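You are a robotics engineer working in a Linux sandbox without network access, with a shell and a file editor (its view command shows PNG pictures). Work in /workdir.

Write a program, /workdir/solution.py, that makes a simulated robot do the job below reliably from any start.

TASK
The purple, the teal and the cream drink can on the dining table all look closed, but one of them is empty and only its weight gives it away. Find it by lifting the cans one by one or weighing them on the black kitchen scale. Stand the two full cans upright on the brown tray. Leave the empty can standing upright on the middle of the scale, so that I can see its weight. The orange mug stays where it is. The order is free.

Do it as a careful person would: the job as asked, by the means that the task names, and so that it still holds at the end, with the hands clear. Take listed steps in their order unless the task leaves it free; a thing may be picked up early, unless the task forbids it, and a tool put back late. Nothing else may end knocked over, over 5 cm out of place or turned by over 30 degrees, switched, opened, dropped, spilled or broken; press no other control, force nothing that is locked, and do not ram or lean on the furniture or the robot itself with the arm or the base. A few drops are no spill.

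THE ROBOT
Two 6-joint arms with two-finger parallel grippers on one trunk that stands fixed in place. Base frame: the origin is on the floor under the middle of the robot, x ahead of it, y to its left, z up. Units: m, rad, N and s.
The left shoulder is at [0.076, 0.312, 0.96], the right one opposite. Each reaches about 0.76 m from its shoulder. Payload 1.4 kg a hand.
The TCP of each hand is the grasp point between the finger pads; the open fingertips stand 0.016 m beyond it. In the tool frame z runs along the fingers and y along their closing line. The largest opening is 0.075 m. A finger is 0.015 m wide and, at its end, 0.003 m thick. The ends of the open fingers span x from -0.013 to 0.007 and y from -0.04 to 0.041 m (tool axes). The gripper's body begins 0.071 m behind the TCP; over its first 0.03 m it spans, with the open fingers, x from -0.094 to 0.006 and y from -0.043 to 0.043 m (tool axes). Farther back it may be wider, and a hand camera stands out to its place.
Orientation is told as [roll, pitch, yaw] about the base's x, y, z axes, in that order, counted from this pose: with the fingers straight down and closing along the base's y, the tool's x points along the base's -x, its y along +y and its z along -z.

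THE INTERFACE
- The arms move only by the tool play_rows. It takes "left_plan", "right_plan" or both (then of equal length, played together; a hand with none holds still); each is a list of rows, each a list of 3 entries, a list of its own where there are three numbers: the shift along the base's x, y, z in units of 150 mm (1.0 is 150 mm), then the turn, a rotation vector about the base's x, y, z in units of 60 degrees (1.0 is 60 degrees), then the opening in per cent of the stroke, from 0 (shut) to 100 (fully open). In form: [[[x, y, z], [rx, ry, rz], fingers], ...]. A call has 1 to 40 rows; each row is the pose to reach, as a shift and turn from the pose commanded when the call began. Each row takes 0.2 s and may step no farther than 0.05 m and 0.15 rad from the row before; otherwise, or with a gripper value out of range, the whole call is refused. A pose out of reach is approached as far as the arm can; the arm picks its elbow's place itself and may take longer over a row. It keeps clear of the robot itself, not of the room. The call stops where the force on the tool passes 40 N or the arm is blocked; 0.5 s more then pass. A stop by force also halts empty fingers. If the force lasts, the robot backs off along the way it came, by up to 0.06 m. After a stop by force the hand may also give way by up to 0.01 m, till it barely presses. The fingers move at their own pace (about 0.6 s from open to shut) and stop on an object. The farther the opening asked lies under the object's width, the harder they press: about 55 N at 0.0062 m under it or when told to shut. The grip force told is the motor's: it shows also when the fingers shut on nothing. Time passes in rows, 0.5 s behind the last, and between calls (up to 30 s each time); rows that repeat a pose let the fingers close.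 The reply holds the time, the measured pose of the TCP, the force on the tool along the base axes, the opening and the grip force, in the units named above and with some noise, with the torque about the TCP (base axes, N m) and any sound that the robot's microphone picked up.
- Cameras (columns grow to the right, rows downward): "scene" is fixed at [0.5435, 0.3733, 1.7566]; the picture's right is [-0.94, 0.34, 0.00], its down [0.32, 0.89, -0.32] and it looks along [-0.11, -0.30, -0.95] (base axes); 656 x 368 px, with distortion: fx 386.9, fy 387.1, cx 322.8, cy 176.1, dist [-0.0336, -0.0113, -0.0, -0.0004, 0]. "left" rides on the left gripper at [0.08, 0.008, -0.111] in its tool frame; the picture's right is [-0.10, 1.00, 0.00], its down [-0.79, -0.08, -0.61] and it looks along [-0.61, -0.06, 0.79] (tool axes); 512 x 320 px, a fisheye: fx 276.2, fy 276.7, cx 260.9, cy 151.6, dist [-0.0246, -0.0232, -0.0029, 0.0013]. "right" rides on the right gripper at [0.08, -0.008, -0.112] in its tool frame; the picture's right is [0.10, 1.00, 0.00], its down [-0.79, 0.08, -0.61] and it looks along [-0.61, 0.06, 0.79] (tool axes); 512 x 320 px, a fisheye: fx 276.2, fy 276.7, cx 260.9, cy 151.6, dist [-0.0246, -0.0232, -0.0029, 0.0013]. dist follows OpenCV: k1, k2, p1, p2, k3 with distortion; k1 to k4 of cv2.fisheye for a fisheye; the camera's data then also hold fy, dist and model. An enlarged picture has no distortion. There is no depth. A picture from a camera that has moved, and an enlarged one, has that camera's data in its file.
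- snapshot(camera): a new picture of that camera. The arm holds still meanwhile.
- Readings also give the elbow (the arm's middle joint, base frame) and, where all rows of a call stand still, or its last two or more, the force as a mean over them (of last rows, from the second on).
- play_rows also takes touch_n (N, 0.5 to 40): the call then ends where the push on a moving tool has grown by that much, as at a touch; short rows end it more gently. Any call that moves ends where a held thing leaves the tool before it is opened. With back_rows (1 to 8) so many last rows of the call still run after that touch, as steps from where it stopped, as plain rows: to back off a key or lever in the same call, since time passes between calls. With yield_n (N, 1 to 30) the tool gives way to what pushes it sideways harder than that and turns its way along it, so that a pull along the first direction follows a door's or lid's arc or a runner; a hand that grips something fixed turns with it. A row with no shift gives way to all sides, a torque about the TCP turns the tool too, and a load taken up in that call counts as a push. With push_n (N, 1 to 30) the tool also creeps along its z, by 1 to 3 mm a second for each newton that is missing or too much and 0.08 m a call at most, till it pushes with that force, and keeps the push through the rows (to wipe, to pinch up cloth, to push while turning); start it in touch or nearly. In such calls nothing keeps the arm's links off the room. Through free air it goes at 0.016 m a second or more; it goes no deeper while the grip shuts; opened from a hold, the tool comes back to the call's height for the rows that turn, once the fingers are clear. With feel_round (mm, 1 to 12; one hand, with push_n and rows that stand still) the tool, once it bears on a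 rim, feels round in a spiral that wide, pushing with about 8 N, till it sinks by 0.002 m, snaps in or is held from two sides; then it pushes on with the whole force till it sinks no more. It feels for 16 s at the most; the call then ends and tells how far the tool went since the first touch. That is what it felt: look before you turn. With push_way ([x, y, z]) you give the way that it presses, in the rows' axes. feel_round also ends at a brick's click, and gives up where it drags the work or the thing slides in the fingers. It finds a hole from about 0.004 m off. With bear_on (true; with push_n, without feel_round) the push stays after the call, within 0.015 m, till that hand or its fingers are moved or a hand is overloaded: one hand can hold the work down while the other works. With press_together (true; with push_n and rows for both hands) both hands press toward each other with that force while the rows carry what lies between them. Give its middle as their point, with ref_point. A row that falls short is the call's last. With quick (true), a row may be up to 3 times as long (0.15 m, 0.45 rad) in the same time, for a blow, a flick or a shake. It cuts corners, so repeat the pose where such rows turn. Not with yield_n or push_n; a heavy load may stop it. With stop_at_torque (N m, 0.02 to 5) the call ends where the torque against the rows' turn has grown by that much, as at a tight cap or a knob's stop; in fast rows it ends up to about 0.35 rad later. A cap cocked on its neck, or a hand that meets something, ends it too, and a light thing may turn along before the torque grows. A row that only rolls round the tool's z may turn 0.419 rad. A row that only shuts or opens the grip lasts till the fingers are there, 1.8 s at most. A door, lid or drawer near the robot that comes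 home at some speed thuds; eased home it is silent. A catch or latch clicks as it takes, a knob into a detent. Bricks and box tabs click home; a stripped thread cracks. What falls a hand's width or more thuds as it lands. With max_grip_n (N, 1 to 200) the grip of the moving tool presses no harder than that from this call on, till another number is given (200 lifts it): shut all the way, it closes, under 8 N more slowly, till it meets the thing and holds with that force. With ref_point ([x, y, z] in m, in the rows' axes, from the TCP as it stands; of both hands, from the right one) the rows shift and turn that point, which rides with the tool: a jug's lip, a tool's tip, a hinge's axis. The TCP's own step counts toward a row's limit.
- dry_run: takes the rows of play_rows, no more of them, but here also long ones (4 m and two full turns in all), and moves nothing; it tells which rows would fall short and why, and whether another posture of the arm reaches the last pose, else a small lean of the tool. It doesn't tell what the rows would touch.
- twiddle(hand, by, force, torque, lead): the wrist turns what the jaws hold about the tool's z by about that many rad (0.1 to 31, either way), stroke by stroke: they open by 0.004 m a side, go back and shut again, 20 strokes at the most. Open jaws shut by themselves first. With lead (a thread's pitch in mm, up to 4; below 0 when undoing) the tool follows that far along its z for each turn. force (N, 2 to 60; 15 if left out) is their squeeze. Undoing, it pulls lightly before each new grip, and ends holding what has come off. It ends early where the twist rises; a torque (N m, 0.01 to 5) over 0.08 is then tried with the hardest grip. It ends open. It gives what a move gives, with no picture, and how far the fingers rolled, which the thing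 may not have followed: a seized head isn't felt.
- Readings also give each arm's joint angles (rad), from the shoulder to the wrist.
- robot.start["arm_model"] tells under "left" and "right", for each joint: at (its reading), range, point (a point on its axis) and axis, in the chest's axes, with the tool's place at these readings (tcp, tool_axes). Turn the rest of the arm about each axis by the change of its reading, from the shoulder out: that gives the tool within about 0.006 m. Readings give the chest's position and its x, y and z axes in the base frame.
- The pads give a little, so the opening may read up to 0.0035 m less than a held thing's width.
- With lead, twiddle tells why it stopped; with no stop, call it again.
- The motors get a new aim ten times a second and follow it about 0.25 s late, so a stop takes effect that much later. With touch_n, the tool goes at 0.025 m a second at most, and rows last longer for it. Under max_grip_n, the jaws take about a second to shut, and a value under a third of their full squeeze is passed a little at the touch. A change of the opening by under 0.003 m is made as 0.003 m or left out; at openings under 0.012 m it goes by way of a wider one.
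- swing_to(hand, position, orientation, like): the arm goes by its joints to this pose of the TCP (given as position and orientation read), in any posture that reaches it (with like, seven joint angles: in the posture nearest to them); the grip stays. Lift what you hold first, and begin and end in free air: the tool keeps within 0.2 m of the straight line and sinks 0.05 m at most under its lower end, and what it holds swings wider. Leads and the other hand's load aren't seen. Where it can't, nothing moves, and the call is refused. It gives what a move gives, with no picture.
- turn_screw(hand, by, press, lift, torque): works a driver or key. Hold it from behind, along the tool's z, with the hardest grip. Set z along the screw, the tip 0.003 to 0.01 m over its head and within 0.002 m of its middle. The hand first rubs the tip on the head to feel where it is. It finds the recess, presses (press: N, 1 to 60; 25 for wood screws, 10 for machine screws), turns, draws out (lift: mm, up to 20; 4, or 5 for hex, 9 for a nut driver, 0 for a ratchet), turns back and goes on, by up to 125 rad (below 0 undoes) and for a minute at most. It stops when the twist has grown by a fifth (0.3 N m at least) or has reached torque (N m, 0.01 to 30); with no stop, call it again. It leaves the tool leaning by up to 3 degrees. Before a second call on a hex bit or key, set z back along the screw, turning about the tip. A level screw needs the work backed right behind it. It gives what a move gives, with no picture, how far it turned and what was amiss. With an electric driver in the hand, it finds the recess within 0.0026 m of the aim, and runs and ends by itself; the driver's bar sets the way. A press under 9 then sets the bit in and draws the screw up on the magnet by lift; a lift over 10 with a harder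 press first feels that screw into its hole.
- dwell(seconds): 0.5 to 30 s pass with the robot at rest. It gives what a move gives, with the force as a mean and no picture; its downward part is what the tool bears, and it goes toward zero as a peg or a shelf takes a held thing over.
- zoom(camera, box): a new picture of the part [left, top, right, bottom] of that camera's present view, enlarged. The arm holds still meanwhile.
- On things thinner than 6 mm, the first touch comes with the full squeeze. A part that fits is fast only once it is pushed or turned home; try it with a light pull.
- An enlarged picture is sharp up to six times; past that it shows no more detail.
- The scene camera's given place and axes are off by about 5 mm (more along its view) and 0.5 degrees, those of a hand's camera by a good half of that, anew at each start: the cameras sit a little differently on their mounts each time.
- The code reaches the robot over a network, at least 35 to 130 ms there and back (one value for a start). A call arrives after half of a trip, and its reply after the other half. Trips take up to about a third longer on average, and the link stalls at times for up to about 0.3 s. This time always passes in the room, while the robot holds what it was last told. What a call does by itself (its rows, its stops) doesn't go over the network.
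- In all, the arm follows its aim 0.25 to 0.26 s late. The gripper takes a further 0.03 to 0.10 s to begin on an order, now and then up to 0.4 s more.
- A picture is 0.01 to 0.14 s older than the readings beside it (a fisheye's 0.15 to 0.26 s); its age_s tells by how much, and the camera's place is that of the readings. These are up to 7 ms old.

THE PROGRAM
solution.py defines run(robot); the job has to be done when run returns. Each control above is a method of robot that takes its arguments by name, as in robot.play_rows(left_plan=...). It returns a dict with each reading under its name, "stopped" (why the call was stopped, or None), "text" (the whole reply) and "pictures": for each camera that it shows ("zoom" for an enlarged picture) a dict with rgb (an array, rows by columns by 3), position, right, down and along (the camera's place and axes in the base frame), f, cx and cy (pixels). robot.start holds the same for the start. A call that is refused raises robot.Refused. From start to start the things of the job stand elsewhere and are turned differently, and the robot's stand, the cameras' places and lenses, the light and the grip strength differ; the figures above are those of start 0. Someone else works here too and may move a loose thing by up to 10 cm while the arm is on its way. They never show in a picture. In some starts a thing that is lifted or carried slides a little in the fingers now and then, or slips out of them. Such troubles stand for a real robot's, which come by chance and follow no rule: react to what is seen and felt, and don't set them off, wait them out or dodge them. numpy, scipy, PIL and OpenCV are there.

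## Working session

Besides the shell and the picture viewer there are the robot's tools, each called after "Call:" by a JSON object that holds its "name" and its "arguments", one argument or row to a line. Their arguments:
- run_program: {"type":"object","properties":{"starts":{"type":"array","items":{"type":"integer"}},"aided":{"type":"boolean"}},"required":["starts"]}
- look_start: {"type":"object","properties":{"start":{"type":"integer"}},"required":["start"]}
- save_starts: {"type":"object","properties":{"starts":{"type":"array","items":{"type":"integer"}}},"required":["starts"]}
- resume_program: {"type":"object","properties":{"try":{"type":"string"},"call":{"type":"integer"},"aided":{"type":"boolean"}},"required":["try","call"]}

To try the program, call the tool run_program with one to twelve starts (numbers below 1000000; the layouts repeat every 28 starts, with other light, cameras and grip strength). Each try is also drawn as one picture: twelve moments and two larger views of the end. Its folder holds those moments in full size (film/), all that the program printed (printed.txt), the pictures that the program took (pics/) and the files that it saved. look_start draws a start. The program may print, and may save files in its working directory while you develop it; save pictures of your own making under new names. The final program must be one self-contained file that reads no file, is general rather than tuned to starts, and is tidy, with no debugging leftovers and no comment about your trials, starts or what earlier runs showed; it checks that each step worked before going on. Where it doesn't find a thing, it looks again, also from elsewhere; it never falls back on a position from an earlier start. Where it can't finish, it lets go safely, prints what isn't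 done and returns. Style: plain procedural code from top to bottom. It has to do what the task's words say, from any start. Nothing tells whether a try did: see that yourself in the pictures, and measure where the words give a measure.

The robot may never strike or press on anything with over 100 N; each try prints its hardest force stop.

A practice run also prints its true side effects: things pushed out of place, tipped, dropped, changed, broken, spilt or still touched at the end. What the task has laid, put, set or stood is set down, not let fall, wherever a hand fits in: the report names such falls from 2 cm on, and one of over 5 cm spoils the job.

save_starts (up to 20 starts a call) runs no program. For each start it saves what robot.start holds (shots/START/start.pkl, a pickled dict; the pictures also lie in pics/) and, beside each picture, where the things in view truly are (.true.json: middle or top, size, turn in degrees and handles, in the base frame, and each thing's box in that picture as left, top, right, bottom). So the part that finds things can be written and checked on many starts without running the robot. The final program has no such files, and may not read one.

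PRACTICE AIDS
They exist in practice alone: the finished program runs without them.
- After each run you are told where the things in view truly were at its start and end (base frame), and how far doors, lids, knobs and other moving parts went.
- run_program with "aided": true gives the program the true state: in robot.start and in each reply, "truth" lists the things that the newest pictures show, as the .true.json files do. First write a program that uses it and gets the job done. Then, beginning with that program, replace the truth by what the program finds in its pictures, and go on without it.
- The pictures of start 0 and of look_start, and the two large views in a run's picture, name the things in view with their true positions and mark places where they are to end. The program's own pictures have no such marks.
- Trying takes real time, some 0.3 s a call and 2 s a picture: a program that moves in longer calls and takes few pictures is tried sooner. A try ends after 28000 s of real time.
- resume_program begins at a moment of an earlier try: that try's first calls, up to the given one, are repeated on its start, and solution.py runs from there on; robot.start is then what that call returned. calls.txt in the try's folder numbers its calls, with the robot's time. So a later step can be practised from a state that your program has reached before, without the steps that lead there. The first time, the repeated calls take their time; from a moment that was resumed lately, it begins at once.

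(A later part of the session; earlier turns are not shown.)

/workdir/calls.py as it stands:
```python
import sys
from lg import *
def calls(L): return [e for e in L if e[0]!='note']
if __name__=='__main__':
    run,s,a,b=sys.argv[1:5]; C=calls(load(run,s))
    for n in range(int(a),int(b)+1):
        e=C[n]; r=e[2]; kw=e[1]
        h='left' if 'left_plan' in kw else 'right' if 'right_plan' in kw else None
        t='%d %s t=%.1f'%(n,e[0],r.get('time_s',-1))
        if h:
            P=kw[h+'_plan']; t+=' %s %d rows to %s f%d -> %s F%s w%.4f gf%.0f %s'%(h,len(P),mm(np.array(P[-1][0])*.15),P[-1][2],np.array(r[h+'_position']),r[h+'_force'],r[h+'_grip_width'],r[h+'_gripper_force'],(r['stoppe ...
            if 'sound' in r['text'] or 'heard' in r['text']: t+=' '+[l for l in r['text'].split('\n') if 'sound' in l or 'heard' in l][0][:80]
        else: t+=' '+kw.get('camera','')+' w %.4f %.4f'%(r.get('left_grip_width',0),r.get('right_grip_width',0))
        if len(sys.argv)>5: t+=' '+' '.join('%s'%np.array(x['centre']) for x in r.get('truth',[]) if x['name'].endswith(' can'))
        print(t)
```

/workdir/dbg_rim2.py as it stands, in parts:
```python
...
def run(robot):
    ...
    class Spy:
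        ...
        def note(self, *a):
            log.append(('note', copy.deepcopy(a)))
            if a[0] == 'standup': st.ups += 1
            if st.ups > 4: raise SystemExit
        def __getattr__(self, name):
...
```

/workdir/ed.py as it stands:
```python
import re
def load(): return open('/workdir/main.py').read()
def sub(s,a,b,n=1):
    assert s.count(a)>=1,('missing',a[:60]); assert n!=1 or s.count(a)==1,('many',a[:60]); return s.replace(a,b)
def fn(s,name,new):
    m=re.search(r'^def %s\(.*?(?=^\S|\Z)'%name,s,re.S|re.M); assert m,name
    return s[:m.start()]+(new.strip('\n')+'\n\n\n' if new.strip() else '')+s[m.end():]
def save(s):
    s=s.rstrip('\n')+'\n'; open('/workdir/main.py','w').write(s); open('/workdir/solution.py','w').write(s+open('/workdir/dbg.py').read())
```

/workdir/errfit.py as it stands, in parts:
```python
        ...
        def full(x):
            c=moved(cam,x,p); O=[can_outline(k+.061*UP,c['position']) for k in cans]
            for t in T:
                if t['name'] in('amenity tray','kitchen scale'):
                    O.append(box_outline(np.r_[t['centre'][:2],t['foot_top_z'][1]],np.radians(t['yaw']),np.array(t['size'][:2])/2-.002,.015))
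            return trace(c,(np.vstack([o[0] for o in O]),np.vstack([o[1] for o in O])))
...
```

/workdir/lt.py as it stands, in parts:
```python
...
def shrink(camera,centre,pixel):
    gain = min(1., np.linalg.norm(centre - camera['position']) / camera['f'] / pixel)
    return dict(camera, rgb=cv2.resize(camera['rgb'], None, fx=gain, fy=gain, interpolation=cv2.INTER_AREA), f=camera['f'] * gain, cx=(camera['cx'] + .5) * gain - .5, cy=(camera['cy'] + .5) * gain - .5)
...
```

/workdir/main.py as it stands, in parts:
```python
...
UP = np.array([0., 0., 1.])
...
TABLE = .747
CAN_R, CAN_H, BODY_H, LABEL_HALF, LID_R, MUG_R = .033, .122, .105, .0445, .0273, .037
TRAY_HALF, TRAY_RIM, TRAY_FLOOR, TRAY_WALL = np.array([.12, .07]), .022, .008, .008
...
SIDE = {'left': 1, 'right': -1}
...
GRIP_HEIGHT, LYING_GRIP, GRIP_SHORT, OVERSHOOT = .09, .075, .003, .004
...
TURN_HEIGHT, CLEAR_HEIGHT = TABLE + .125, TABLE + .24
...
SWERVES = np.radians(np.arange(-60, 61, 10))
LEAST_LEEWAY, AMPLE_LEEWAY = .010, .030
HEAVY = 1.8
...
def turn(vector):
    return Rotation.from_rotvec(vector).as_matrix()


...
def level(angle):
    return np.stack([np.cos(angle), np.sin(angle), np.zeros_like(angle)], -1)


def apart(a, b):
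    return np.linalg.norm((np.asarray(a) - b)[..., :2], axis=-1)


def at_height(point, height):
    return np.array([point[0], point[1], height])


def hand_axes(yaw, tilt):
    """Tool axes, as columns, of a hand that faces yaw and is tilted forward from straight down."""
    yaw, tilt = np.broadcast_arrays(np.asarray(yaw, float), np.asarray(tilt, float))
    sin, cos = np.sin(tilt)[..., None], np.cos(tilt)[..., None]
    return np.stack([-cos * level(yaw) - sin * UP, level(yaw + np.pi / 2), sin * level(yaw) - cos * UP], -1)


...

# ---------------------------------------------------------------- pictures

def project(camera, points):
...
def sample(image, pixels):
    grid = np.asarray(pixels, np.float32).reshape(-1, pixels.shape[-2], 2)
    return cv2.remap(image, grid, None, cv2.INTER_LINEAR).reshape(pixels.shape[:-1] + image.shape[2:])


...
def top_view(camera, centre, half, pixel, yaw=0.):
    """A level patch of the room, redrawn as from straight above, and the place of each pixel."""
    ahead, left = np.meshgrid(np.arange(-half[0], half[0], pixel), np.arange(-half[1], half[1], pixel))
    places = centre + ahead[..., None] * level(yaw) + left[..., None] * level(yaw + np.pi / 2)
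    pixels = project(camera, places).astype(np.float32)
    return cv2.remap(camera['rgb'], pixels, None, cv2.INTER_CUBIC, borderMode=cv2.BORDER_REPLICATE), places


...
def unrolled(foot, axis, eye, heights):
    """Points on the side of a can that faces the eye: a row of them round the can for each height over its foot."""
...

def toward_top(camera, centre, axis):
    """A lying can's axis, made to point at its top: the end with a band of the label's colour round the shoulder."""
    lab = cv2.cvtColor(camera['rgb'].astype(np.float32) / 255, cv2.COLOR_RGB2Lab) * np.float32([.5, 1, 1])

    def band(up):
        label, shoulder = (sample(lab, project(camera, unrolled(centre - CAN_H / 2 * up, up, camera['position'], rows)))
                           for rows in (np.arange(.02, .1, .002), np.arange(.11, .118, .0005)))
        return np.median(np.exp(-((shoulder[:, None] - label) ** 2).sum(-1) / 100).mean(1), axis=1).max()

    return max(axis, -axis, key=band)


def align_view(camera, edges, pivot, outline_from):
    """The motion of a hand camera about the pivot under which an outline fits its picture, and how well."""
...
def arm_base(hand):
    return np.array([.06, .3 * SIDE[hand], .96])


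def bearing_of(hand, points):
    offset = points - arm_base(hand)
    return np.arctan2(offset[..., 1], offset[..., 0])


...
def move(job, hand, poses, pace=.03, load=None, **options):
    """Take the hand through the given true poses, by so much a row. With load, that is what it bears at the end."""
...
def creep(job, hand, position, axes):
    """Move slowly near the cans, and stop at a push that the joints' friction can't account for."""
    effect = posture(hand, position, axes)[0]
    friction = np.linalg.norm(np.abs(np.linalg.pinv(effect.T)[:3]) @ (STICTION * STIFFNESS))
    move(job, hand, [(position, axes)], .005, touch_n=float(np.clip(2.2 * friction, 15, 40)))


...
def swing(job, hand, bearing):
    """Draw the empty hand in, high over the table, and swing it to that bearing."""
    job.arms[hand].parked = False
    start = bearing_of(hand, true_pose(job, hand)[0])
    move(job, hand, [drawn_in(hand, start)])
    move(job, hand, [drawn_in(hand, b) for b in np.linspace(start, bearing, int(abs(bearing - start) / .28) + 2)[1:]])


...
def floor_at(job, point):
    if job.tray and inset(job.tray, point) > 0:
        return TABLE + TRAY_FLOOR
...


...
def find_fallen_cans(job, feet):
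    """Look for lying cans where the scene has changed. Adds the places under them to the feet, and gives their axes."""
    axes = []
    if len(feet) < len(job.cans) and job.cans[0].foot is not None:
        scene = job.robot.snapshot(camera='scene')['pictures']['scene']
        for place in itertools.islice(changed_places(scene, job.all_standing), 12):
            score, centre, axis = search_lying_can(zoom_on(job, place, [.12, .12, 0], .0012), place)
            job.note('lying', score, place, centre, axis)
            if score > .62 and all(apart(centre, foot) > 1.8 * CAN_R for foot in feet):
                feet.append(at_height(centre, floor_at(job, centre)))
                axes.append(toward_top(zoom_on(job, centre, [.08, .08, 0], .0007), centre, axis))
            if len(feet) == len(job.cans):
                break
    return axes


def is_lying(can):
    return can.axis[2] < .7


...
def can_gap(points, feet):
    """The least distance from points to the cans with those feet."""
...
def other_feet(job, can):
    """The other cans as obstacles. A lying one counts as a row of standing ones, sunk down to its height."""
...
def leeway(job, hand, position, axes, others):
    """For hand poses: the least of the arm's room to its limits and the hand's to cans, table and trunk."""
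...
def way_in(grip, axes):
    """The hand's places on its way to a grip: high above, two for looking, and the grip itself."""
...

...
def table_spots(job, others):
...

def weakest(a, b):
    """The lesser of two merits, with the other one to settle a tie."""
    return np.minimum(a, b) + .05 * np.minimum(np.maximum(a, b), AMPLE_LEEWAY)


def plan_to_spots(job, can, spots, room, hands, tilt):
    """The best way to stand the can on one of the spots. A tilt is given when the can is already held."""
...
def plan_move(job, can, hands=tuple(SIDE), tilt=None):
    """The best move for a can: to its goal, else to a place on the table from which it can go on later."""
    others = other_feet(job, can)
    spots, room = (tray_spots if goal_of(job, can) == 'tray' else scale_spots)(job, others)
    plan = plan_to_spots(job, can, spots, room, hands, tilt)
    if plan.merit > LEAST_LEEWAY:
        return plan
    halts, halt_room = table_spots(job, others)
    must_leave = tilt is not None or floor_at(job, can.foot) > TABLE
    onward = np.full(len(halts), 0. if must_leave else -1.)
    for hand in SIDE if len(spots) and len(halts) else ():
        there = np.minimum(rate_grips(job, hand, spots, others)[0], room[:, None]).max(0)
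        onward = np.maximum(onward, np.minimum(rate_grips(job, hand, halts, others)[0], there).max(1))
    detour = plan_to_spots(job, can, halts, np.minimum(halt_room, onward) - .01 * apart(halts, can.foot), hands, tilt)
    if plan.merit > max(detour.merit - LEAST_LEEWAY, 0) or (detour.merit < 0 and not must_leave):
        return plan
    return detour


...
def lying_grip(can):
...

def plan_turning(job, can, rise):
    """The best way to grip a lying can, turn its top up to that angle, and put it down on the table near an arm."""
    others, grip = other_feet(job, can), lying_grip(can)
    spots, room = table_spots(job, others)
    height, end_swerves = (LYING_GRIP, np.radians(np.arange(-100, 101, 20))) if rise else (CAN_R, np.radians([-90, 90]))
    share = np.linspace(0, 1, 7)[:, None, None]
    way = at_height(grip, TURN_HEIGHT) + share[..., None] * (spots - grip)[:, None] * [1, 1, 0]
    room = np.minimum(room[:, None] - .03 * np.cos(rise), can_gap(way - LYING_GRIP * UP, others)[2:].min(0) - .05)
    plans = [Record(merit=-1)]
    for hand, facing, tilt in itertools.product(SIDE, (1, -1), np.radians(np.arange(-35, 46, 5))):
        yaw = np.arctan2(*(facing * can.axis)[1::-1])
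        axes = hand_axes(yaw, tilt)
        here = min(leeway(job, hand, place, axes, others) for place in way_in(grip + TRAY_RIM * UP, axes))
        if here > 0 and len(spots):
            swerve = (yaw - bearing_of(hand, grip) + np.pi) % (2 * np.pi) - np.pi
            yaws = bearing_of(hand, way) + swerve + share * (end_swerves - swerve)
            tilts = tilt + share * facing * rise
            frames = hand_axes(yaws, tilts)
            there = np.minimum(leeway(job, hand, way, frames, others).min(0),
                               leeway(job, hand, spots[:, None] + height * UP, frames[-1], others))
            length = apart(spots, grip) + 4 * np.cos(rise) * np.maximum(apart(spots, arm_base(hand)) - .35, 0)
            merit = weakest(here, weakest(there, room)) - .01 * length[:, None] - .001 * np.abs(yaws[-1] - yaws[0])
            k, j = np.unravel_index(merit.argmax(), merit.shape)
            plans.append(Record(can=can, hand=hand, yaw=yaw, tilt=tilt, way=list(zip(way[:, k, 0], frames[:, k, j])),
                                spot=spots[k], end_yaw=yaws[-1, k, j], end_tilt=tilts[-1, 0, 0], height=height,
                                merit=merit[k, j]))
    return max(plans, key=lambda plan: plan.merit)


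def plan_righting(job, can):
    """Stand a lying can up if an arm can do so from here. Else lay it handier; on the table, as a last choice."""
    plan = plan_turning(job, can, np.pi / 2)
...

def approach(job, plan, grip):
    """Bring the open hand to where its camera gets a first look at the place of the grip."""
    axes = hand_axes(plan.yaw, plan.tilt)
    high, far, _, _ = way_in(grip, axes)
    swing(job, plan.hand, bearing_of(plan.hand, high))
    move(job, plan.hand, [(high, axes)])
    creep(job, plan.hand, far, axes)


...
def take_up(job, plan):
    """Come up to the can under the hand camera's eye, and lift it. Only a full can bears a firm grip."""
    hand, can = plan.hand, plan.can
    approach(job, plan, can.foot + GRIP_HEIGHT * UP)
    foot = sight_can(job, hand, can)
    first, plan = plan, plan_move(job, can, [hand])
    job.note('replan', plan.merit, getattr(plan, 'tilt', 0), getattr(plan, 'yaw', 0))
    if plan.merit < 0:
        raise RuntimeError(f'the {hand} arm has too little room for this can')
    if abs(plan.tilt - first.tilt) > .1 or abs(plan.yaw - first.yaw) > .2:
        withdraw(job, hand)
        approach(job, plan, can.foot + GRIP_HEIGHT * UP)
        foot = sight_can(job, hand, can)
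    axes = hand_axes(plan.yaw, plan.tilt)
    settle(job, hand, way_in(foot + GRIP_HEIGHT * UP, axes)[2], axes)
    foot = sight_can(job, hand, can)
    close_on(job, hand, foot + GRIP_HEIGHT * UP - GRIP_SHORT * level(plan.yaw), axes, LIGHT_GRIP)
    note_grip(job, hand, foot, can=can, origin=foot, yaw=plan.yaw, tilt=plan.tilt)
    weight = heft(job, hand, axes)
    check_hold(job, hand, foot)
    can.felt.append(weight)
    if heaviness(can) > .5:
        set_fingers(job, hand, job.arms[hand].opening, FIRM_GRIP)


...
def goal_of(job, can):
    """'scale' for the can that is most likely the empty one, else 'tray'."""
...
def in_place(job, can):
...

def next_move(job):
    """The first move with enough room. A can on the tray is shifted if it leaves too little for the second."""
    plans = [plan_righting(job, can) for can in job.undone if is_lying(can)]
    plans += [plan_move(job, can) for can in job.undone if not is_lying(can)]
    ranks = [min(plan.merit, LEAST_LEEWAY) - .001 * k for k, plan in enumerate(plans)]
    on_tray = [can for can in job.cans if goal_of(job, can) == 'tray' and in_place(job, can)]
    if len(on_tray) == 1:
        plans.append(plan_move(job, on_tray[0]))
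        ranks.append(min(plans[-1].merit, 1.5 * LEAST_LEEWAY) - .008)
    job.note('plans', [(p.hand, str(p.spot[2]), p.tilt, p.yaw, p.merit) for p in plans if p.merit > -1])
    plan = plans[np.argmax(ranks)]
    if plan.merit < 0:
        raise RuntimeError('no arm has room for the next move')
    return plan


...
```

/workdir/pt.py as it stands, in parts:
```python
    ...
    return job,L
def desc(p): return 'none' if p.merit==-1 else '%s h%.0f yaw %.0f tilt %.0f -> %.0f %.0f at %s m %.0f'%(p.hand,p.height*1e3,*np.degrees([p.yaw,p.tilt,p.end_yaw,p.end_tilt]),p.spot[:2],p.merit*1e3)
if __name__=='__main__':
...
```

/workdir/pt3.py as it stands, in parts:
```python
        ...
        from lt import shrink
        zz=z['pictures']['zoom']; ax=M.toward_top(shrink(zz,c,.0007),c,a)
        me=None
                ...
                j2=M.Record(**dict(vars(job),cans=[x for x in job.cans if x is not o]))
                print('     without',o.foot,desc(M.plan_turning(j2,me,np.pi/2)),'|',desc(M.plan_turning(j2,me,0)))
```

```bash
cd /workdir && cat > e52.py <<'EOF'
from ed import *
s=load()
s=fn(s,'toward_top','''
def toward_top(camera, centre, axis):
    """A lying can's axis, made to point at its top: the end with a band of the label's colour round the shoulder."""
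    lab = cv2.cvtColor(camera['rgb'].astype(np.float32) / 255, cv2.COLOR_RGB2Lab)

    def band(up):
        label, shoulder = (sample(lab, project(camera, unrolled(centre - CAN_H / 2 * up, up, camera['position'], rows)))
                           for rows in (np.arange(.02, .1, .002), np.arange(BODY_H, CAN_H, .0005)))
        likeness = np.median(np.exp(-((shoulder[:, None] - label) ** 2).sum(-1) / 30).mean(1), axis=1)
        return (likeness[7:] - likeness[:-7]).max()

    return max(axis, -axis, key=band)
''')
s=sub(s,"    return Rotation.from_rotvec(vector).as_matrix()\n","    return Rotation.from_rotvec(np.reshape(vector, (-1, 3))).as_matrix().reshape(np.shape(vector) + (3,))\n")
s=sub(s,"if score > .62 and all(","if score > .6 and all(")
s=sub(s,"LEAST_LEEWAY, AMPLE_LEEWAY = .010, .030","LEAST_LEEWAY, AMPLE_LEEWAY, RIGHTING_ROOM = .010, .030, .16")
s=sub(s,'''def weakest(a, b):''','''def off_fallen(job, points):
    """How far the points lie outside the room that a hand needs round a fallen can."""
    return can_gap(points, [can.foot for can in job.cans if is_lying(can)]) + CAN_R - RIGHTING_ROOM


def weakest(a, b):''')
s=sub(s,'''    plan = plan_to_spots(job, can, spots, room, hands, tilt)
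    if plan.merit > LEAST_LEEWAY:
        return plan
    halts, halt_room = table_spots(job, others)
    must_leave = tilt is not None or floor_at(job, can.foot) > TABLE
    onward = np.full(len(halts), 0. if must_leave else -1.)
''','''    room = np.minimum(room, off_fallen(job, spots))
    plan = plan_to_spots(job, can, spots, room, hands, tilt)
    if plan.merit > LEAST_LEEWAY:
        return plan
    halts, halt_room = table_spots(job, others)
    halt_room = np.minimum(halt_room, off_fallen(job, halts))
    must_leave = tilt is not None or floor_at(job, can.foot) > TABLE or off_fallen(job, can.foot) < -.02
    onward = np.full(len(halts), .003 if must_leave else -1.)
''')
s=fn(s,'plan_turning','''
def plan_turning(job, can, rise):
    """The best way to grip a lying can, turn its top up to that angle, and put it down on the table near an arm."""
    others, grip = other_feet(job, can), lying_grip(can)
    spots, room = table_spots(job, others)
    height = LYING_GRIP if rise else CAN_R
    end_swerves = np.radians(np.arange(-100, 101, 20) if rise else [-90, 90])
    share = np.linspace(0, 1, 7)[:, None, None]
    way = at_height(grip, TURN_HEIGHT) + share[..., None] * (spots - grip)[:, None] * [1, 1, 0]
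    room = np.minimum(room[:, None] - .03 * np.cos(rise), can_gap(way - LYING_GRIP * UP, others)[2:].min(0) - .05)
    plans = [Record(merit=-1)]
    for hand, facing, tilt, lean in itertools.product(SIDE, (1, -1), np.radians(np.arange(-35, 46, 5)), (0, -.3, .3)):
        yaw = np.arctan2(*(facing * can.axis)[1::-1])
        axes = turn(lean * level(yaw)) @ hand_axes(yaw, tilt)
        here = min(leeway(job, hand, place, axes, others) for place in way_in(grip + TRAY_RIM * UP, axes))
        if here > 0 and len(spots):
            swerve = (yaw - bearing_of(hand, grip) + np.pi) % (2 * np.pi) - np.pi
            yaws = bearing_of(hand, way) + swerve + share * (end_swerves - swerve)
            tilts = tilt + share * facing * rise
            frames = turn(lean * (1 - share[..., None]) * level(yaws)) @ hand_axes(yaws, tilts)
            there = np.minimum(leeway(job, hand, way, frames, others).min(0),
                               leeway(job, hand, spots[:, None] + height * UP, frames[-1], others))
            length = apart(spots, grip) + 4 * np.cos(rise) * np.maximum(apart(spots, arm_base(hand)) - .35, 0)
            effort = length[:, None] + .1 * np.abs(yaws[-1] - yaws[0]) + abs(lean)
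            merit = weakest(here, weakest(there, room)) - .01 * effort
            k, j = np.unravel_index(merit.argmax(), merit.shape)
            plans.append(Record(can=can, hand=hand, axes=axes, way=list(zip(way[:, k, 0], frames[:, k, j])),
                                spot=spots[k], end_yaw=yaws[-1, k, j], end_tilt=tilts[-1, 0, 0], height=height,
                                merit=merit[k, j], yaw=yaw, tilt=tilt, lean=lean))
    return max(plans, key=lambda plan: plan.merit)
''')
s=fn(s,'approach','''
def approach(job, hand, grip, axes):
    """Bring the open hand to where its camera gets a first look at the place of the grip."""
    high, far, _, _ = way_in(grip, axes)
    swing(job, hand, bearing_of(hand, high))
    move(job, hand, [(high, axes)])
    creep(job, hand, far, axes)
''')
s=sub(s,"approach(job, plan, can.foot + GRIP_HEIGHT * UP)","approach(job, hand, can.foot + GRIP_HEIGHT * UP, hand_axes(plan.yaw, plan.tilt))",2)
s=sub(s,'''    hand, can = plan.hand, plan.can
    job.note('standup', hand, np.degrees([plan.yaw, plan.tilt, plan.end_yaw, plan.end_tilt]), plan.spot, plan.merit)
    axes = hand_axes(plan.yaw, plan.tilt)
    approach(job, plan, lying_grip(can))
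''','''    hand, can, axes = plan.hand, plan.can, plan.axes
    job.note('standup', hand, np.degrees([plan.yaw, plan.tilt, plan.lean, plan.end_yaw, plan.end_tilt]), plan.spot, plan.merit)
    approach(job, hand, lying_grip(can), axes)
''')
s=fn(s,'next_move','''
def may_hinder(job, can):
    """Whether a can that is in place may leave too little room for righting a fallen can, or for a second beside it."""
    if any(is_lying(other) for other in job.cans):
        return off_fallen(job, can.foot) < -.02
    return goal_of(job, can) == 'tray' and any(goal_of(job, other) == 'tray' for other in job.undone)


def next_move(job):
    """The first move with enough room. Only where room is short is a can shifted that is already in place."""
    plans = [plan_righting(job, can) for can in job.undone if is_lying(can)]
    plans += [plan_move(job, can) for can in job.undone if not is_lying(can)]
    ranks = [min(plan.merit, LEAST_LEEWAY) - .001 * k for k, plan in enumerate(plans)]
    for can in job.cans:
        if in_place(job, can) and may_hinder(job, can):
            plans.append(plan_move(job, can))
            ranks.append(min(plans[-1].merit, 1.5 * LEAST_LEEWAY) - .008)
    job.note('plans', [(p.hand, str(p.spot[2]), p.tilt, p.yaw, p.merit) for p in plans if p.merit > -1])
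    plan, _ = max(zip(plans, ranks), key=lambda item: (item[0].merit >= 0, item[1]))
    if plan.merit < 0:
        raise RuntimeError('no arm has room for the next move')
    return plan
''')
save(s)
EOF
python e52.py && sed -i "s/def desc(p): return 'none' if p.merit==-1 else '%s h%.0f yaw %.0f tilt %.0f -> %.0f %.0f at %s m %.0f'%(p.hand,p.height\*1e3,\*np.degrees(\[p.yaw,p.tilt,/def desc(p): return 'none' if p.merit==-1 else '%s h%.0f yaw %.0f tilt %.0f lean %.0f -> %.0f %.0f at %s m %.0f'%(p.hand,p.height*1e3,*np.degrees([p.yaw,p.tilt,p.lean,/" pt.py && python pt3.py && python - <<'EOF'
import main as M,pickle,numpy as np
from lt import shrink
S=pickle.load(open('ends2.pkl','rb')); print(sum(M.toward_top(shrink(z,c,.0007),c,-t)@t>0 for z,c,t in S),len(S))
EOF
```

```text
273 score 0.83 [0.668 0.212 0.78 ] [0.662, 0.217, 0.785] top [ 0.846 -0.533] none 1.2s
     without [0.718 0.259 0.752] left h75 yaw -32 tilt 40 lean 0 -> -81 130 at [0.58 0.1 ] m -121 | left h33 yaw -32 tilt 45 lean 0 -> -117 45 at [0.38 0.14] m 14
273 score 0.73 [0.405 0.21  0.78 ] [0.402, 0.218, 0.78] top [-0.228 -0.974] left h75 yaw -103 tilt -35 lean 17 -> -56 55 at [0.4 0.2] m 20 2.9s
     without [0.731 0.225 0.752] left h75 yaw -103 tilt -35 lean 17 -> -56 55 at [0.4 0.2] m 20 | left h33 yaw -103 tilt 15 lean 0 -> -109 15 at [0.4  0.18] m 14
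274 score 0.86 [0.563 0.206 0.78 ] [0.57, 0.203, 0.793] top [0.526 0.85 ] left h33 yaw 58 tilt 45 lean -17 -> 58 45 at [0.38 0.1 ] m 7 2.1s
     without [0.65  0.153 0.752] left h75 yaw -122 tilt 10 lean 17 -> -136 -80 at [0.34 0.1 ] m -16 | left h33 yaw 58 tilt 45 lean -17 -> 58 45 at [0.38 0.1 ] m 7
274 score 0.85 [0.563 0.206 0.78 ] [0.571, 0.203, 0.793] top [0.526 0.851] left h33 yaw 58 tilt 45 lean -17 -> 58 45 at [0.38 0.1 ] m 7 2.2s
     without [0.648 0.144 0.752] left h75 yaw -122 tilt 10 lean 17 -> -136 -80 at [0.34 0.1 ] m -16 | left h33 yaw 58 tilt 45 lean -17 -> 58 45 at [0.38 0.1 ] m 7
277 score 0.75 [0.675 0.125 0.78 ] [0.659, 0.116, 0.792] top [ 0.947 -0.322] none 1.2s
     without [0.71  0.17  0.752] left h75 yaw -19 tilt 45 lean 0 -> -10 135 at [ 0.44 -0.16] m -111 | left h33 yaw -19 tilt 45 lean 17 -> 45 45 at [0.34 0.02] m 0
277 score 0.92 [0.678 0.153 0.78 ] [0.664, 0.141, 0.785] top [ 0.965 -0.263] none 1.2s
     without [0.729 0.196 0.752] left h75 yaw -15 tilt 40 lean 17 -> 10 130 at [ 0.44 -0.16] m -108 | left h33 yaw -15 tilt 45 lean 0 -> 45 45 at [0.34 0.02] m 4
280 score 0.80 [0.569 0.256 0.78 ] [0.572, 0.264, 0.792] top [0.318 0.948] left h33 yaw 71 tilt 45 lean -17 -> 68 45 at [0.46 0.14] m 6 1.9s
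     without [0.691 0.184 0.752] left h75 yaw -109 tilt 15 lean 17 -> -120 -75 at [0.44 0.16] m -15 | left h33 yaw 71 tilt 45 lean -17 -> 68 45 at [0.46 0.14] m 6
280 score 0.79 [0.569 0.255 0.78 ] [0.572, 0.263, 0.792] top [0.318 0.948] left h33 yaw 71 tilt 45 lean -17 -> 68 45 at [0.46 0.14] m 6 1.9s
     without [0.687 0.189 0.752] left h75 yaw -109 tilt 20 lean 17 -> -120 -70 at [0.44 0.16] m -10 | left h33 yaw 71 tilt 45 lean -17 -> 68 45 at [0.46 0.14] m 6
278 score 0.87 [0.551 0.072 0.78 ] [0.542, 0.077, 0.785] top [ 0.994 -0.106] left h33 yaw -6 tilt 45 lean 0 -> 51 45 at [0.38 0.04] m 7 1.4s
     without [0.656 0.121 0.752] left h75 yaw -6 tilt 20 lean -17 -> -8 110 at [ 0.44 -0.12] m -89 | left h33 yaw -6 tilt 45 lean 0 -> 51 45 at [0.38 0.04] m 7
278 score 0.62 [0.388 0.151 0.78 ] [0.384, 0.16, 0.78] top [0.452 0.892] left h75 yaw 63 tilt -35 lean -17 -> 12 55 at [0.4  0.12] m 19 1.5s
     without [0.634 0.106 0.752] left h75 yaw 63 tilt -35 lean -17 -> 12 55 at [0.4  0.12] m 19 | left h33 yaw -117 tilt -5 lean 0 -> -129 -5 at [0.38 0.04] m 8
276 score 0.87 [0.623 0.161 0.78 ] [0.624, 0.143, 0.785] top [0.954 0.3  ] left h33 yaw 17 tilt 45 lean 0 -> 62 45 at [0.36 0.14] m 16 1.6s
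     without [0.707 0.203 0.752] left h75 yaw 17 tilt 30 lean -17 -> 8 120 at [ 0.42 -0.16] m -88 | left h33 yaw 17 tilt 45 lean 0 -> 62 45 at [0.36 0.14] m 16
276 score 0.66 [0.382 0.127 0.78 ] [0.385, 0.111, 0.78] top [0.485 0.874] left h75 yaw 61 tilt -35 lean -17 -> 13 55 at [0.38 0.14] m 20 3.0s
     without [0.707 0.203 0.752] left h75 yaw 61 tilt -35 lean -17 -> 13 55 at [0.38 0.14] m 20 | left h33 yaw 61 tilt 15 lean 0 -> 62 15 at [0.36 0.14] m 15
44 44
```

```bash
cd /workdir && sed -i 's/            if st.ups > 4: raise SystemExit/            if st.ups > 5 or len(log) > 1500: raise SystemExit/' dbg_rim2.py && cat main.py dbg_rim2.py > solution.py && rm -rf runs/0[0-2]*_*/pics runs/0[0-2]*_*/film
```

```text
(no output)
```

Call:
{"name": "run_program", "arguments": {
  "starts": [273,274,277,278,280,283,284,285],
  "aided": true
}}

```text
start 273: the program ran to its end; ended at 796 s after 546 calls; force stops 0; side effects: drink can tipped; drink can was dropped, not set down; picture: runs/045_start273/film.png
truly, at the start (base frame, m): drink can middle [0.414, 0.251, 0.808], turned -17.0 degrees; amenity tray middle [0.68, 0.233, 0.758], turned -4.0 degrees; drink can middle [0.427, -0.09, 0.808], turned -82.0 degrees; empty can middle [0.315, 0.116, 0.808], turned -132.0 degrees; kitchen scale pan top [0.58, -0.081, 0.765], turned 180.0 degrees; kitchen scale tare button middle [0.525, 0.023, 0.766], slid to -0.0 (shut 0.0, open 0.002); kitchen scale middle [0.58, -0.063, 0.756], turned 180.0 degrees
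truly, at the end (base frame, m): drink can middle [0.499, 0.245, 0.808], turned 19.0 degrees; amenity tray middle [0.68, 0.232, 0.758], turned -4.0 degrees; drink can middle [0.653, 0.216, 0.785], turned -114.0 degrees; empty can middle [0.582, -0.078, 0.826], turned -149.0 degrees; kitchen scale pan top [0.58, -0.081, 0.765], turned 180.0 degrees
truly, parts that move: kitchen scale tare button slides from 0 (shut) to 2 (open) mm: -0 at the start, -0 to -0 on the way, -0 at the end
Setback: the can is not where it was seen
dropped at depth 0.024
Setback: the can slipped out of the fingers
Setback: no arm has room for the next move
Setback: no arm has room for the next move
Setback: no arm has room for the next move
Setback: no arm has room for the next move
Setback: no arm has room for the next move
Setback: no arm has room for the next move
Not done: 2 of the full cans not seen standing on the tray.

start 274: the program ran to its end; ended at 1049 s after 690 calls; force stops 0; side effects: drink can tipped; picture: runs/045_start274/film.png
truly, at the start (base frame, m): drink can middle [0.347, 0.104, 0.808], turned 33.0 degrees; amenity tray middle [0.606, 0.166, 0.758], turned -26.0 degrees; drink can middle [0.324, -0.167, 0.808], turned 63.0 degrees; empty can middle [0.387, -0.011, 0.808], turned 147.0 degrees; kitchen scale pan top [0.58, -0.131, 0.765], turned 180.0 degrees; kitchen scale tare button middle [0.525, -0.027, 0.766], slid to -0.0 (shut 0.0, open 0.002); kitchen scale middle [0.58, -0.113, 0.756], turned 180.0 degrees
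truly, at the end (base frame, m): drink can middle [0.465, 0.058, 0.808], turned 86.0 degrees; amenity tray middle [0.606, 0.168, 0.758], turned -26.0 degrees; drink can middle [0.563, 0.193, 0.79], turned 156.0 degrees; empty can middle [0.58, -0.128, 0.826], turned 135.0 degrees; kitchen scale pan top [0.58, -0.131, 0.765], turned 180.0 degrees
truly, parts that move: kitchen scale tare button slides from 0 (shut) to 2 (open) mm: -0 at the start, -0 to -0 on the way, -0 at the end
Setback: the can is not where it was seen
dropped at depth 0.008
Setback: the can slipped out of the fingers
Setback: the left arm stopped in row 11 (left hand): the held thing left the tool; the commanded pose is now 
Setback: the can slipped out of the fingers
Setback: no arm has room for the next move
Setback: no arm has room for the next move
Setback: no arm has room for the next move
Setback: no arm has room for the next move
Setback: no arm has room for the next move
Setback: no arm has room for the next move
Not done: 2 of the full cans not seen standing on the tray.

start 277: the program ran to its end; ended at 546 s after 368 calls; force stops 0; side effects: none; picture: runs/045_start277/film.png
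truly, at the start (base frame, m): drink can middle [0.468, 0.111, 0.808], turned -107.0 degrees; amenity tray middle [0.665, 0.147, 0.758], turned -157.0 degrees; drink can middle [0.316, -0.121, 0.808], turned 101.0 degrees; empty can middle [0.303, 0.038, 0.808], turned 13.0 degrees; kitchen scale pan top [0.58, -0.131, 0.765], turned 180.0 degrees; kitchen scale tare button middle [0.525, -0.027, 0.766], slid to -0.0 (shut 0.0, open 0.002); kitchen scale middle [0.58, -0.113, 0.756], turned 180.0 degrees
truly, at the end (base frame, m): drink can middle [0.735, 0.188, 0.813], turned -115.0 degrees; amenity tray middle [0.667, 0.144, 0.758], turned -157.0 degrees; drink can middle [0.624, 0.127, 0.813], turned 157.0 degrees; empty can middle [0.585, -0.121, 0.826], turned -24.0 degrees; kitchen scale pan top [0.58, -0.131, 0.765], turned 180.0 degrees
truly, parts that move: kitchen scale tare button slides from 0 (shut) to 2 (open) mm: -0 at the start, -0 to -0 on the way, -0 at the end
dropped at depth 0.027
Setback: the can slipped out of the fingers
Done: the full cans stand on the tray and the empty one on the scale.

start 278: the program ran to its end; ended at 511 s after 334 calls; force stops 0; side effects: drink can tipped; picture: runs/045_start278/film.png
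truly, at the start (base frame, m): drink can middle [0.41, 0.164, 0.808], turned -161.0 degrees; amenity tray middle [0.59, 0.107, 0.758], turned 180.0 degrees; drink can middle [0.428, -0.1, 0.808], turned 6.0 degrees; empty can middle [0.354, 0.03, 0.808], turned 82.0 degrees; kitchen scale pan top [0.58, -0.131, 0.765], turned 180.0 degrees; kitchen scale tare button middle [0.525, -0.027, 0.766], slid to -0.0 (shut 0.0, open 0.002); kitchen scale middle [0.58, -0.113, 0.756], turned 180.0 degrees
truly, at the end (base frame, m): drink can middle [0.637, 0.112, 0.813], turned -108.0 degrees; amenity tray middle [0.587, 0.107, 0.758], turned 179.0 degrees; drink can middle [0.541, 0.109, 0.813], turned 175.0 degrees; empty can middle [0.58, -0.128, 0.826], turned 62.0 degrees; kitchen scale pan top [0.58, -0.131, 0.765], turned 180.0 degrees
truly, parts that move: kitchen scale tare button slides from 0 (shut) to 2 (open) mm: -0 at the start, -0 to -0 on the way, -0 at the end
Setback: the can is not where it was seen
Setback: the can is not where it was seen
Setback: the can slid in the fingers
dropped at depth 0.016
Setback: the can slipped out of the fingers
Done: the full cans stand on the tray and the empty one on the scale.

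start 280: the program ran to its end; ended at 603 s after 415 calls; force stops 0; side effects: none; picture: runs/045_start280/film.png
truly, at the start (base frame, m): drink can middle [0.44, 0.163, 0.808], turned 157.0 degrees; amenity tray middle [0.648, 0.211, 0.758], turned 153.0 degrees; drink can middle [0.445, -0.126, 0.808], turned 49.0 degrees; empty can middle [0.383, 0.03, 0.808], turned -151.0 degrees; kitchen scale pan top [0.63, -0.081, 0.765], turned 180.0 degrees; kitchen scale tare button middle [0.575, 0.023, 0.766], slid to -0.0 (shut 0.0, open 0.002); kitchen scale middle [0.63, -0.063, 0.756], turned 180.0 degrees
truly, at the end (base frame, m): drink can middle [0.695, 0.185, 0.813], turned 161.0 degrees; amenity tray middle [0.648, 0.212, 0.758], turned 153.0 degrees; drink can middle [0.61, 0.223, 0.813], turned 40.0 degrees; empty can middle [0.634, -0.088, 0.826], turned -164.0 degrees; kitchen scale pan top [0.63, -0.081, 0.765], turned -180.0 degrees
truly, parts that move: kitchen scale tare button slides from 0 (shut) to 2 (open) mm: -0 at the start, -0 to -0 on the way, -0 at the end
Setback: the can slid in the fingers
dropped at depth 0.019
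Setback: the can slipped out of the fingers
Done: the full cans stand on the tray and the empty one on the scale.

start 283: the program ran to its end; ended at 401 s after 283 calls; force stops 0; side effects: none; picture: runs/045_start283/film.png
truly, at the start (base frame, m): drink can middle [0.364, 0.114, 0.808], turned 86.0 degrees; amenity tray middle [0.66, 0.15, 0.758], turned -1.0 degrees; drink can middle [0.472, -0.122, 0.808], turned -109.0 degrees; empty can middle [0.413, -0.003, 0.808], turned -56.0 degrees; kitchen scale pan top [0.63, -0.131, 0.765], turned 180.0 degrees; kitchen scale tare button middle [0.575, -0.027, 0.766], slid to -0.0 (shut 0.0, open 0.002); kitchen scale middle [0.63, -0.113, 0.756], turned 180.0 degrees
truly, at the end (base frame, m): drink can middle [0.704, 0.151, 0.813], turned 123.0 degrees; amenity tray middle [0.66, 0.15, 0.758], turned -1.0 degrees; drink can middle [0.609, 0.149, 0.813], turned -14.0 degrees; empty can middle [0.634, -0.133, 0.826], turned -49.0 degrees; kitchen scale pan top [0.63, -0.131, 0.765], turned 180.0 degrees
truly, parts that move: kitchen scale tare button slides from 0 (shut) to 2 (open) mm: -0 at the start, -0 to -0 on the way, -0 at the end
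dropped at depth -0.022
Setback: the can slipped out of the fingers
Done: the full cans stand on the tray and the empty one on the scale.

start 284: the program ran to its end; ended at 405 s after 294 calls; force stops 0; side effects: none; picture: runs/045_start284/film.png
truly, at the start (base frame, m): drink can middle [0.312, 0.199, 0.808], turned -51.0 degrees; amenity tray middle [0.649, 0.163, 0.758], turned 171.0 degrees; drink can middle [0.32, -0.05, 0.808], turned -89.0 degrees; empty can middle [0.415, 0.027, 0.808], turned -66.0 degrees; kitchen scale pan top [0.58, -0.081, 0.765], turned 180.0 degrees; kitchen scale tare button middle [0.525, 0.023, 0.766], slid to -0.0 (shut 0.0, open 0.002); kitchen scale middle [0.58, -0.063, 0.756], turned 180.0 degrees
truly, at the end (base frame, m): drink can middle [0.684, 0.162, 0.813], turned -2.0 degrees; amenity tray middle [0.649, 0.163, 0.758], turned 170.0 degrees; drink can middle [0.595, 0.167, 0.813], turned 57.0 degrees; empty can middle [0.58, -0.082, 0.826], turned -30.0 degrees; kitchen scale pan top [0.58, -0.081, 0.765], turned -180.0 degrees
truly, parts that move: kitchen scale tare button slides from 0 (shut) to 2 (open) mm: -0 at the start, -0 to -0 on the way, -0 at the end
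dropped at depth -0.009
Setback: the can slipped out of the fingers
Done: the full cans stand on the tray and the empty one on the scale.

start 285: the program ran to its end; ended at 776 s after 518 calls; force stops 0; side effects: none; picture: runs/045_start285/film.png
truly, at the start (base frame, m): drink can middle [0.402, 0.131, 0.808], turned -35.0 degrees; amenity tray middle [0.642, 0.162, 0.758], turned 155.0 degrees; drink can middle [0.312, -0.202, 0.808], turned 126.0 degrees; empty can middle [0.331, -0.078, 0.808], turned -146.0 degrees; kitchen scale pan top [0.58, -0.131, 0.765], turned 180.0 degrees; kitchen scale tare button middle [0.525, -0.027, 0.766], slid to -0.0 (shut 0.0, open 0.002); kitchen scale middle [0.58, -0.113, 0.756], turned 180.0 degrees
truly, at the end (base frame, m): drink can middle [0.665, 0.147, 0.813], turned -11.0 degrees; amenity tray middle [0.642, 0.163, 0.758], turned 155.0 degrees; drink can middle [0.59, 0.191, 0.813], turned -145.0 degrees; empty can middle [0.579, -0.128, 0.826], turned -167.0 degrees; kitchen scale pan top [0.58, -0.131, 0.765], turned 180.0 degrees
truly, parts that move: kitchen scale tare button slides from 0 (shut) to 2 (open) mm: -0 at the start, -0 to -0 on the way, -0 at the end
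dropped at depth 0.010
Setback: the can slipped out of the fingers
Done: the full cans stand on the tray and the empty one on the scale.
```

```bash
cd /workdir; for s in 278 273 274; do echo == $s; python lg.py 45 $s lying plans setback standup | cut -c1-170 | awk '$1>140' | head -16; done; python - <<'EOF'
from lg import *
L=load(45,278)
last=None
n=0
for e in L:
    if e[0]!='note':
        n+=e[0]!='start'
        T=[(t['name'][:5],t['centre'],t.get('tilt')) for t in e[2].get('truth',[]) if t['name']=='drink can']
        k=tuple(round((t[2] or 0)/30) for t in T)
        if len(T)==2 and k!=last: print(n,T); last=k
EOF
```

```text
== 278
175 plans left 0.755 t45 y-47 m31 | left 0.755 t45 y-18 m31
202 setback the can slipped out of the fingers
246 lying 0.763 [0.556 0.08  0.78 ] [0.55  0.066 0.78 ] [1.    0.023 0.   ]
248 plans left 0.747 t45 y1 m23 | left 0.747 t45 y12 m3
248 standup left [  1.305  45.      0.     64.782 -45.   ] [0.4   0.06  0.747] 0.023
286 plans left 0.755 t45 y-42 m31 | left 0.755 t45 y-18 m31
== 273
160 setback the can slipped out of the fingers
214 lying 0.785 [0.648 0.212 0.78 ] [0.664 0.212 0.78 ] [-0.929  0.37   0.   ]
216 plans left 0.747 t45 y-22 m-4 | left 0.747 t65 y-25 m2
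308 lying 0.832 [0.648 0.212 0.78 ] [0.659 0.212 0.78 ] [-0.915  0.403  0.   ]
310 plans left 0.755 t70 y-8 m-55
310 setback no arm has room for the next move
354 lying 0.83 [0.648 0.212 0.78 ] [0.659 0.212 0.78 ] [-0.915  0.403  0.   ]
356 plans left 0.755 t70 y-8 m-55
356 setback no arm has room for the next move
402 lying 0.833 [0.648 0.212 0.78 ] [0.659 0.212 0.78 ] [-0.915  0.404  0.   ]
404 plans left 0.755 t70 y-8 m-55
404 setback no arm has room for the next move
450 lying 0.832 [0.648 0.212 0.78 ] [0.659 0.212 0.78 ] [-0.915  0.403  0.   ]
452 plans left 0.755 t70 y-8 m-55
452 setback no arm has room for the next move
497 lying 0.833 [0.648 0.212 0.78 ] [0.659 0.212 0.78 ] [-0.915  0.403  0.   ]
== 274
164 setback the can slipped out of the fingers
216 lying 0.867 [0.56  0.196 0.78 ] [0.558 0.204 0.78 ] [0.426 0.905 0.   ]
218 plans left 0.747 t35 y65 m6 | left 0.747 t40 y-14 m4
218 standup left [ 64.815  35.    -17.189  57.995  35.   ] [0.38  0.1   0.747] 0.006
228 setback the left arm stopped in row 11 (left hand): the held thing left the tool; the commanded pose is now the measured one
284 lying 0.778 [0.584 0.18  0.78 ] [0.587 0.188 0.78 ] [0.392 0.92  0.   ]
286 plans left 0.747 t45 y-24 m4
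305 setback the can slipped out of the fingers
364 lying 0.761 [0.572 0.18  0.78 ] [0.567 0.194 0.78 ] [0.396 0.918 0.   ]
366 plans left 0.747 t45 y-24 m4
457 lying 0.892 [0.56  0.196 0.78 ] [0.557 0.197 0.78 ] [0.413 0.911 0.   ]
459 plans left 0.747 t-10 y66 m-5 | left 0.755 t50 y-31 m-28
459 setback no arm has room for the next move
503 lying 0.896 [0.56  0.196 0.78 ] [0.557 0.197 0.78 ] [0.413 0.911 0.   ]
505 plans left 0.747 t-10 y66 m-5 | left 0.755 t50 y-31 m-28
505 setback no arm has room for the next move
0 [('drink', [0.41, 0.164, 0.808], 0), ('drink', [0.428, -0.1, 0.808], 0)]
202 [('drink', [0.64, 0.112, 0.813], 0), ('drink', [0.542, 0.071, 0.785], 90)]
258 [('drink', [0.637, 0.112, 0.813], 0), ('drink', [0.533, 0.072, 0.84], 115)]
260 [('drink', [0.637, 0.112, 0.813], 0), ('drink', [0.497, 0.08, 0.838], 143)]
262 [('drink', [0.637, 0.112, 0.813], 0), ('drink', [0.428, 0.072, 0.825], 172)]
264 [('drink', [0.637, 0.112, 0.813], 0), ('drink', [0.377, 0.049, 0.836], 158)]
276 [('drink', [0.637, 0.112, 0.813], 0), ('drink', [0.367, 0.018, 0.808], 180)]
```

```bash
cd /workdir && python lg.py 45 273 slide touch spot setback route heft sight| cut -c1-200 | awk '$1>215 && $1<300'; python tl.py 45 273 228 262; cat > te5.py <<'EOF'
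import main as M, numpy as np, cv2, pickle, builtins
from lg import *
from lt import shrink
ims=[]; N=[]
for s in (273,274,277,278,280,283,284,285):
    L=load(45,s); last=[]
    for i,e in enumerate(L):
        if e[0]=='note' and e[1][0]=='lying' and e[1][1]>.6:
            _,sc,place,c,a=e[1]
            if any(M.apart(c,l)<.01 for l in last): continue
            last.append(c); z=[x for x in L[i:] if x[0]=='zoom'][0][2]['pictures']['zoom']; S=[]
            def mx(*x,key=None):
                if key is None: return builtins.max(*x)
                S.extend(key(v) for v in x); return builtins.max(*x,key=key)
            M.max=mx; t=M.toward_top(shrink(z,c,.0007),c,a); N.append((z,c,t))
            v=M.top_view(z,c,(.085,.045),.0006,np.arctan2(t[1],t[0]))[0][::-1].copy()
            cv2.putText(v,'%d: %d %.2f %.2f'%(len(ims),s,max(S),min(S)),(2,12),0,.45,(255,0,0),1); ims.append(v)
pickle.dump(N,open('ends3.pkl','wb'))
while len(ims)%5: ims.append(0*ims[0])
cv2.imwrite('pics/ends4.png',np.vstack([np.hstack(ims[k:k+5]) for k in range(0,len(ims),5)])[...,::-1])
EOF
python te5.py
```

```text
221 sight left 0.73   -5   -1    6 / -1.2  -1.6  -0.3
223 sight left 0.83   -2    2    4 / -0.4   0.4   0.1
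229 heft left W 2.61 F[0.9, -0.8, -5.2] w 0.0653 at   -2    1    2
230 heft left W 4.32 F[-10.7, 0.6, -5.6] w 0.0653 at   -4    1   25
231 slide 0.001 0.85433483
234 spot [0.5   0.24  0.747] 0.004 [2.83  4.316]
234 route room -0.013
237 slide 0.003 0.876497
239 slide -0.002 0.85912204
241 slide 0.0 0.95445395
243 slide 0.0 0.9449533
245 slide 0.0 0.9531387
249 slide 0.0 0.96607685
258 touch [11.4  7.2  2.2 -3.9 -3.8 -4.1 -4.7 -5. ]     4   -1   -5
229 l  748  243  826 rpy [  1 -60 -26] w65.3 f11 can  740  246  813 tilt 0 
230 l  746  243  849 rpy [  0 -60 -25] w65.3 f11 can  738  245  836 tilt 1 
232 l  746  242  851 rpy [  0 -60 -25] w65.0 f22 can  738  245  837 tilt 1 
235 l  742  241 1013 rpy [  3 -65 -29] w65.0 f22 can  742  242 1008 tilt 5 
236 l  698  262  971 rpy [  0 -58 -22] w65.0 f21 can  680  261  936 tilt 6 
238 l  657  281 1028 rpy [  3 -63 -22] w65.0 f22 can  651  280 1015 tilt 3 
240 l  608  289 1014 rpy [  3 -62 -18] w65.0 f22 can  603  291 1002 tilt 1 
242 l  565  268 1015 rpy [  5 -62 -16] w65.0 f22 can  560  269 1003 tilt 2 
244 l  520  252 1016 rpy [  5 -62 -14] w65.0 f22 can  515  252 1004 tilt 2 
246 l  505  246 1017 rpy [  5 -62 -12] w65.0 f22 can  500  246 1005 tilt 2 
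250 l  495  246  843 rpy [  4 -61 -12] w65.0 f22 can  490  244  832 tilt 1 
251 l  498  247  835 rpy [  4 -62 -12] w65.0 f22 can  493  245  824 tilt 1 
252 l  499  246  830 rpy [  4 -62 -12] w65.0 f22 can  495  244  820 tilt 2 
253 l  498  247  826 rpy [  5 -62 -12] w65.0 f22 can  494  246  815 tilt 2 
254 l  497  247  820 rpy [  4 -61 -12] w65.0 f22 can  492  246  809 tilt 1 
255 l  501  246  819 rpy [  5 -63 -12] w65.0 f22 can  496  245  809 tilt 3 
256 l  501  247  819 rpy [  4 -63 -12] w65.0 f22 can  497  245  809 tilt 2 
257 l  501  246  818 rpy [  4 -63 -12] w65.0 f22 can  497  245  809 tilt 2 
258 l  502  245  818 rpy [  5 -63 -12] w65.0 f22 can  497  245  809 tilt 2 
    touch left [11.363  7.165  2.161 -3.912 -3.82  -4.079 -4.668 -4.996] [ 0.004 -0.001 -0.005]
259 l  502  245  818 rpy [  5 -63 -12] w65.0 f23 can  498  245  808 tilt 1 
260 l  500  246  816 rpy [  5 -62 -12] w74.9 f0 can  499  245  808 tilt 0 
261 l  483  249  875 rpy [  5 -61 -12] w74.9 f0 can  499  245  808 tilt 0 
262 l  463  250  972 rpy [  5 -63 -12] w74.9 f0 can  499  245  808 tilt 0 
```

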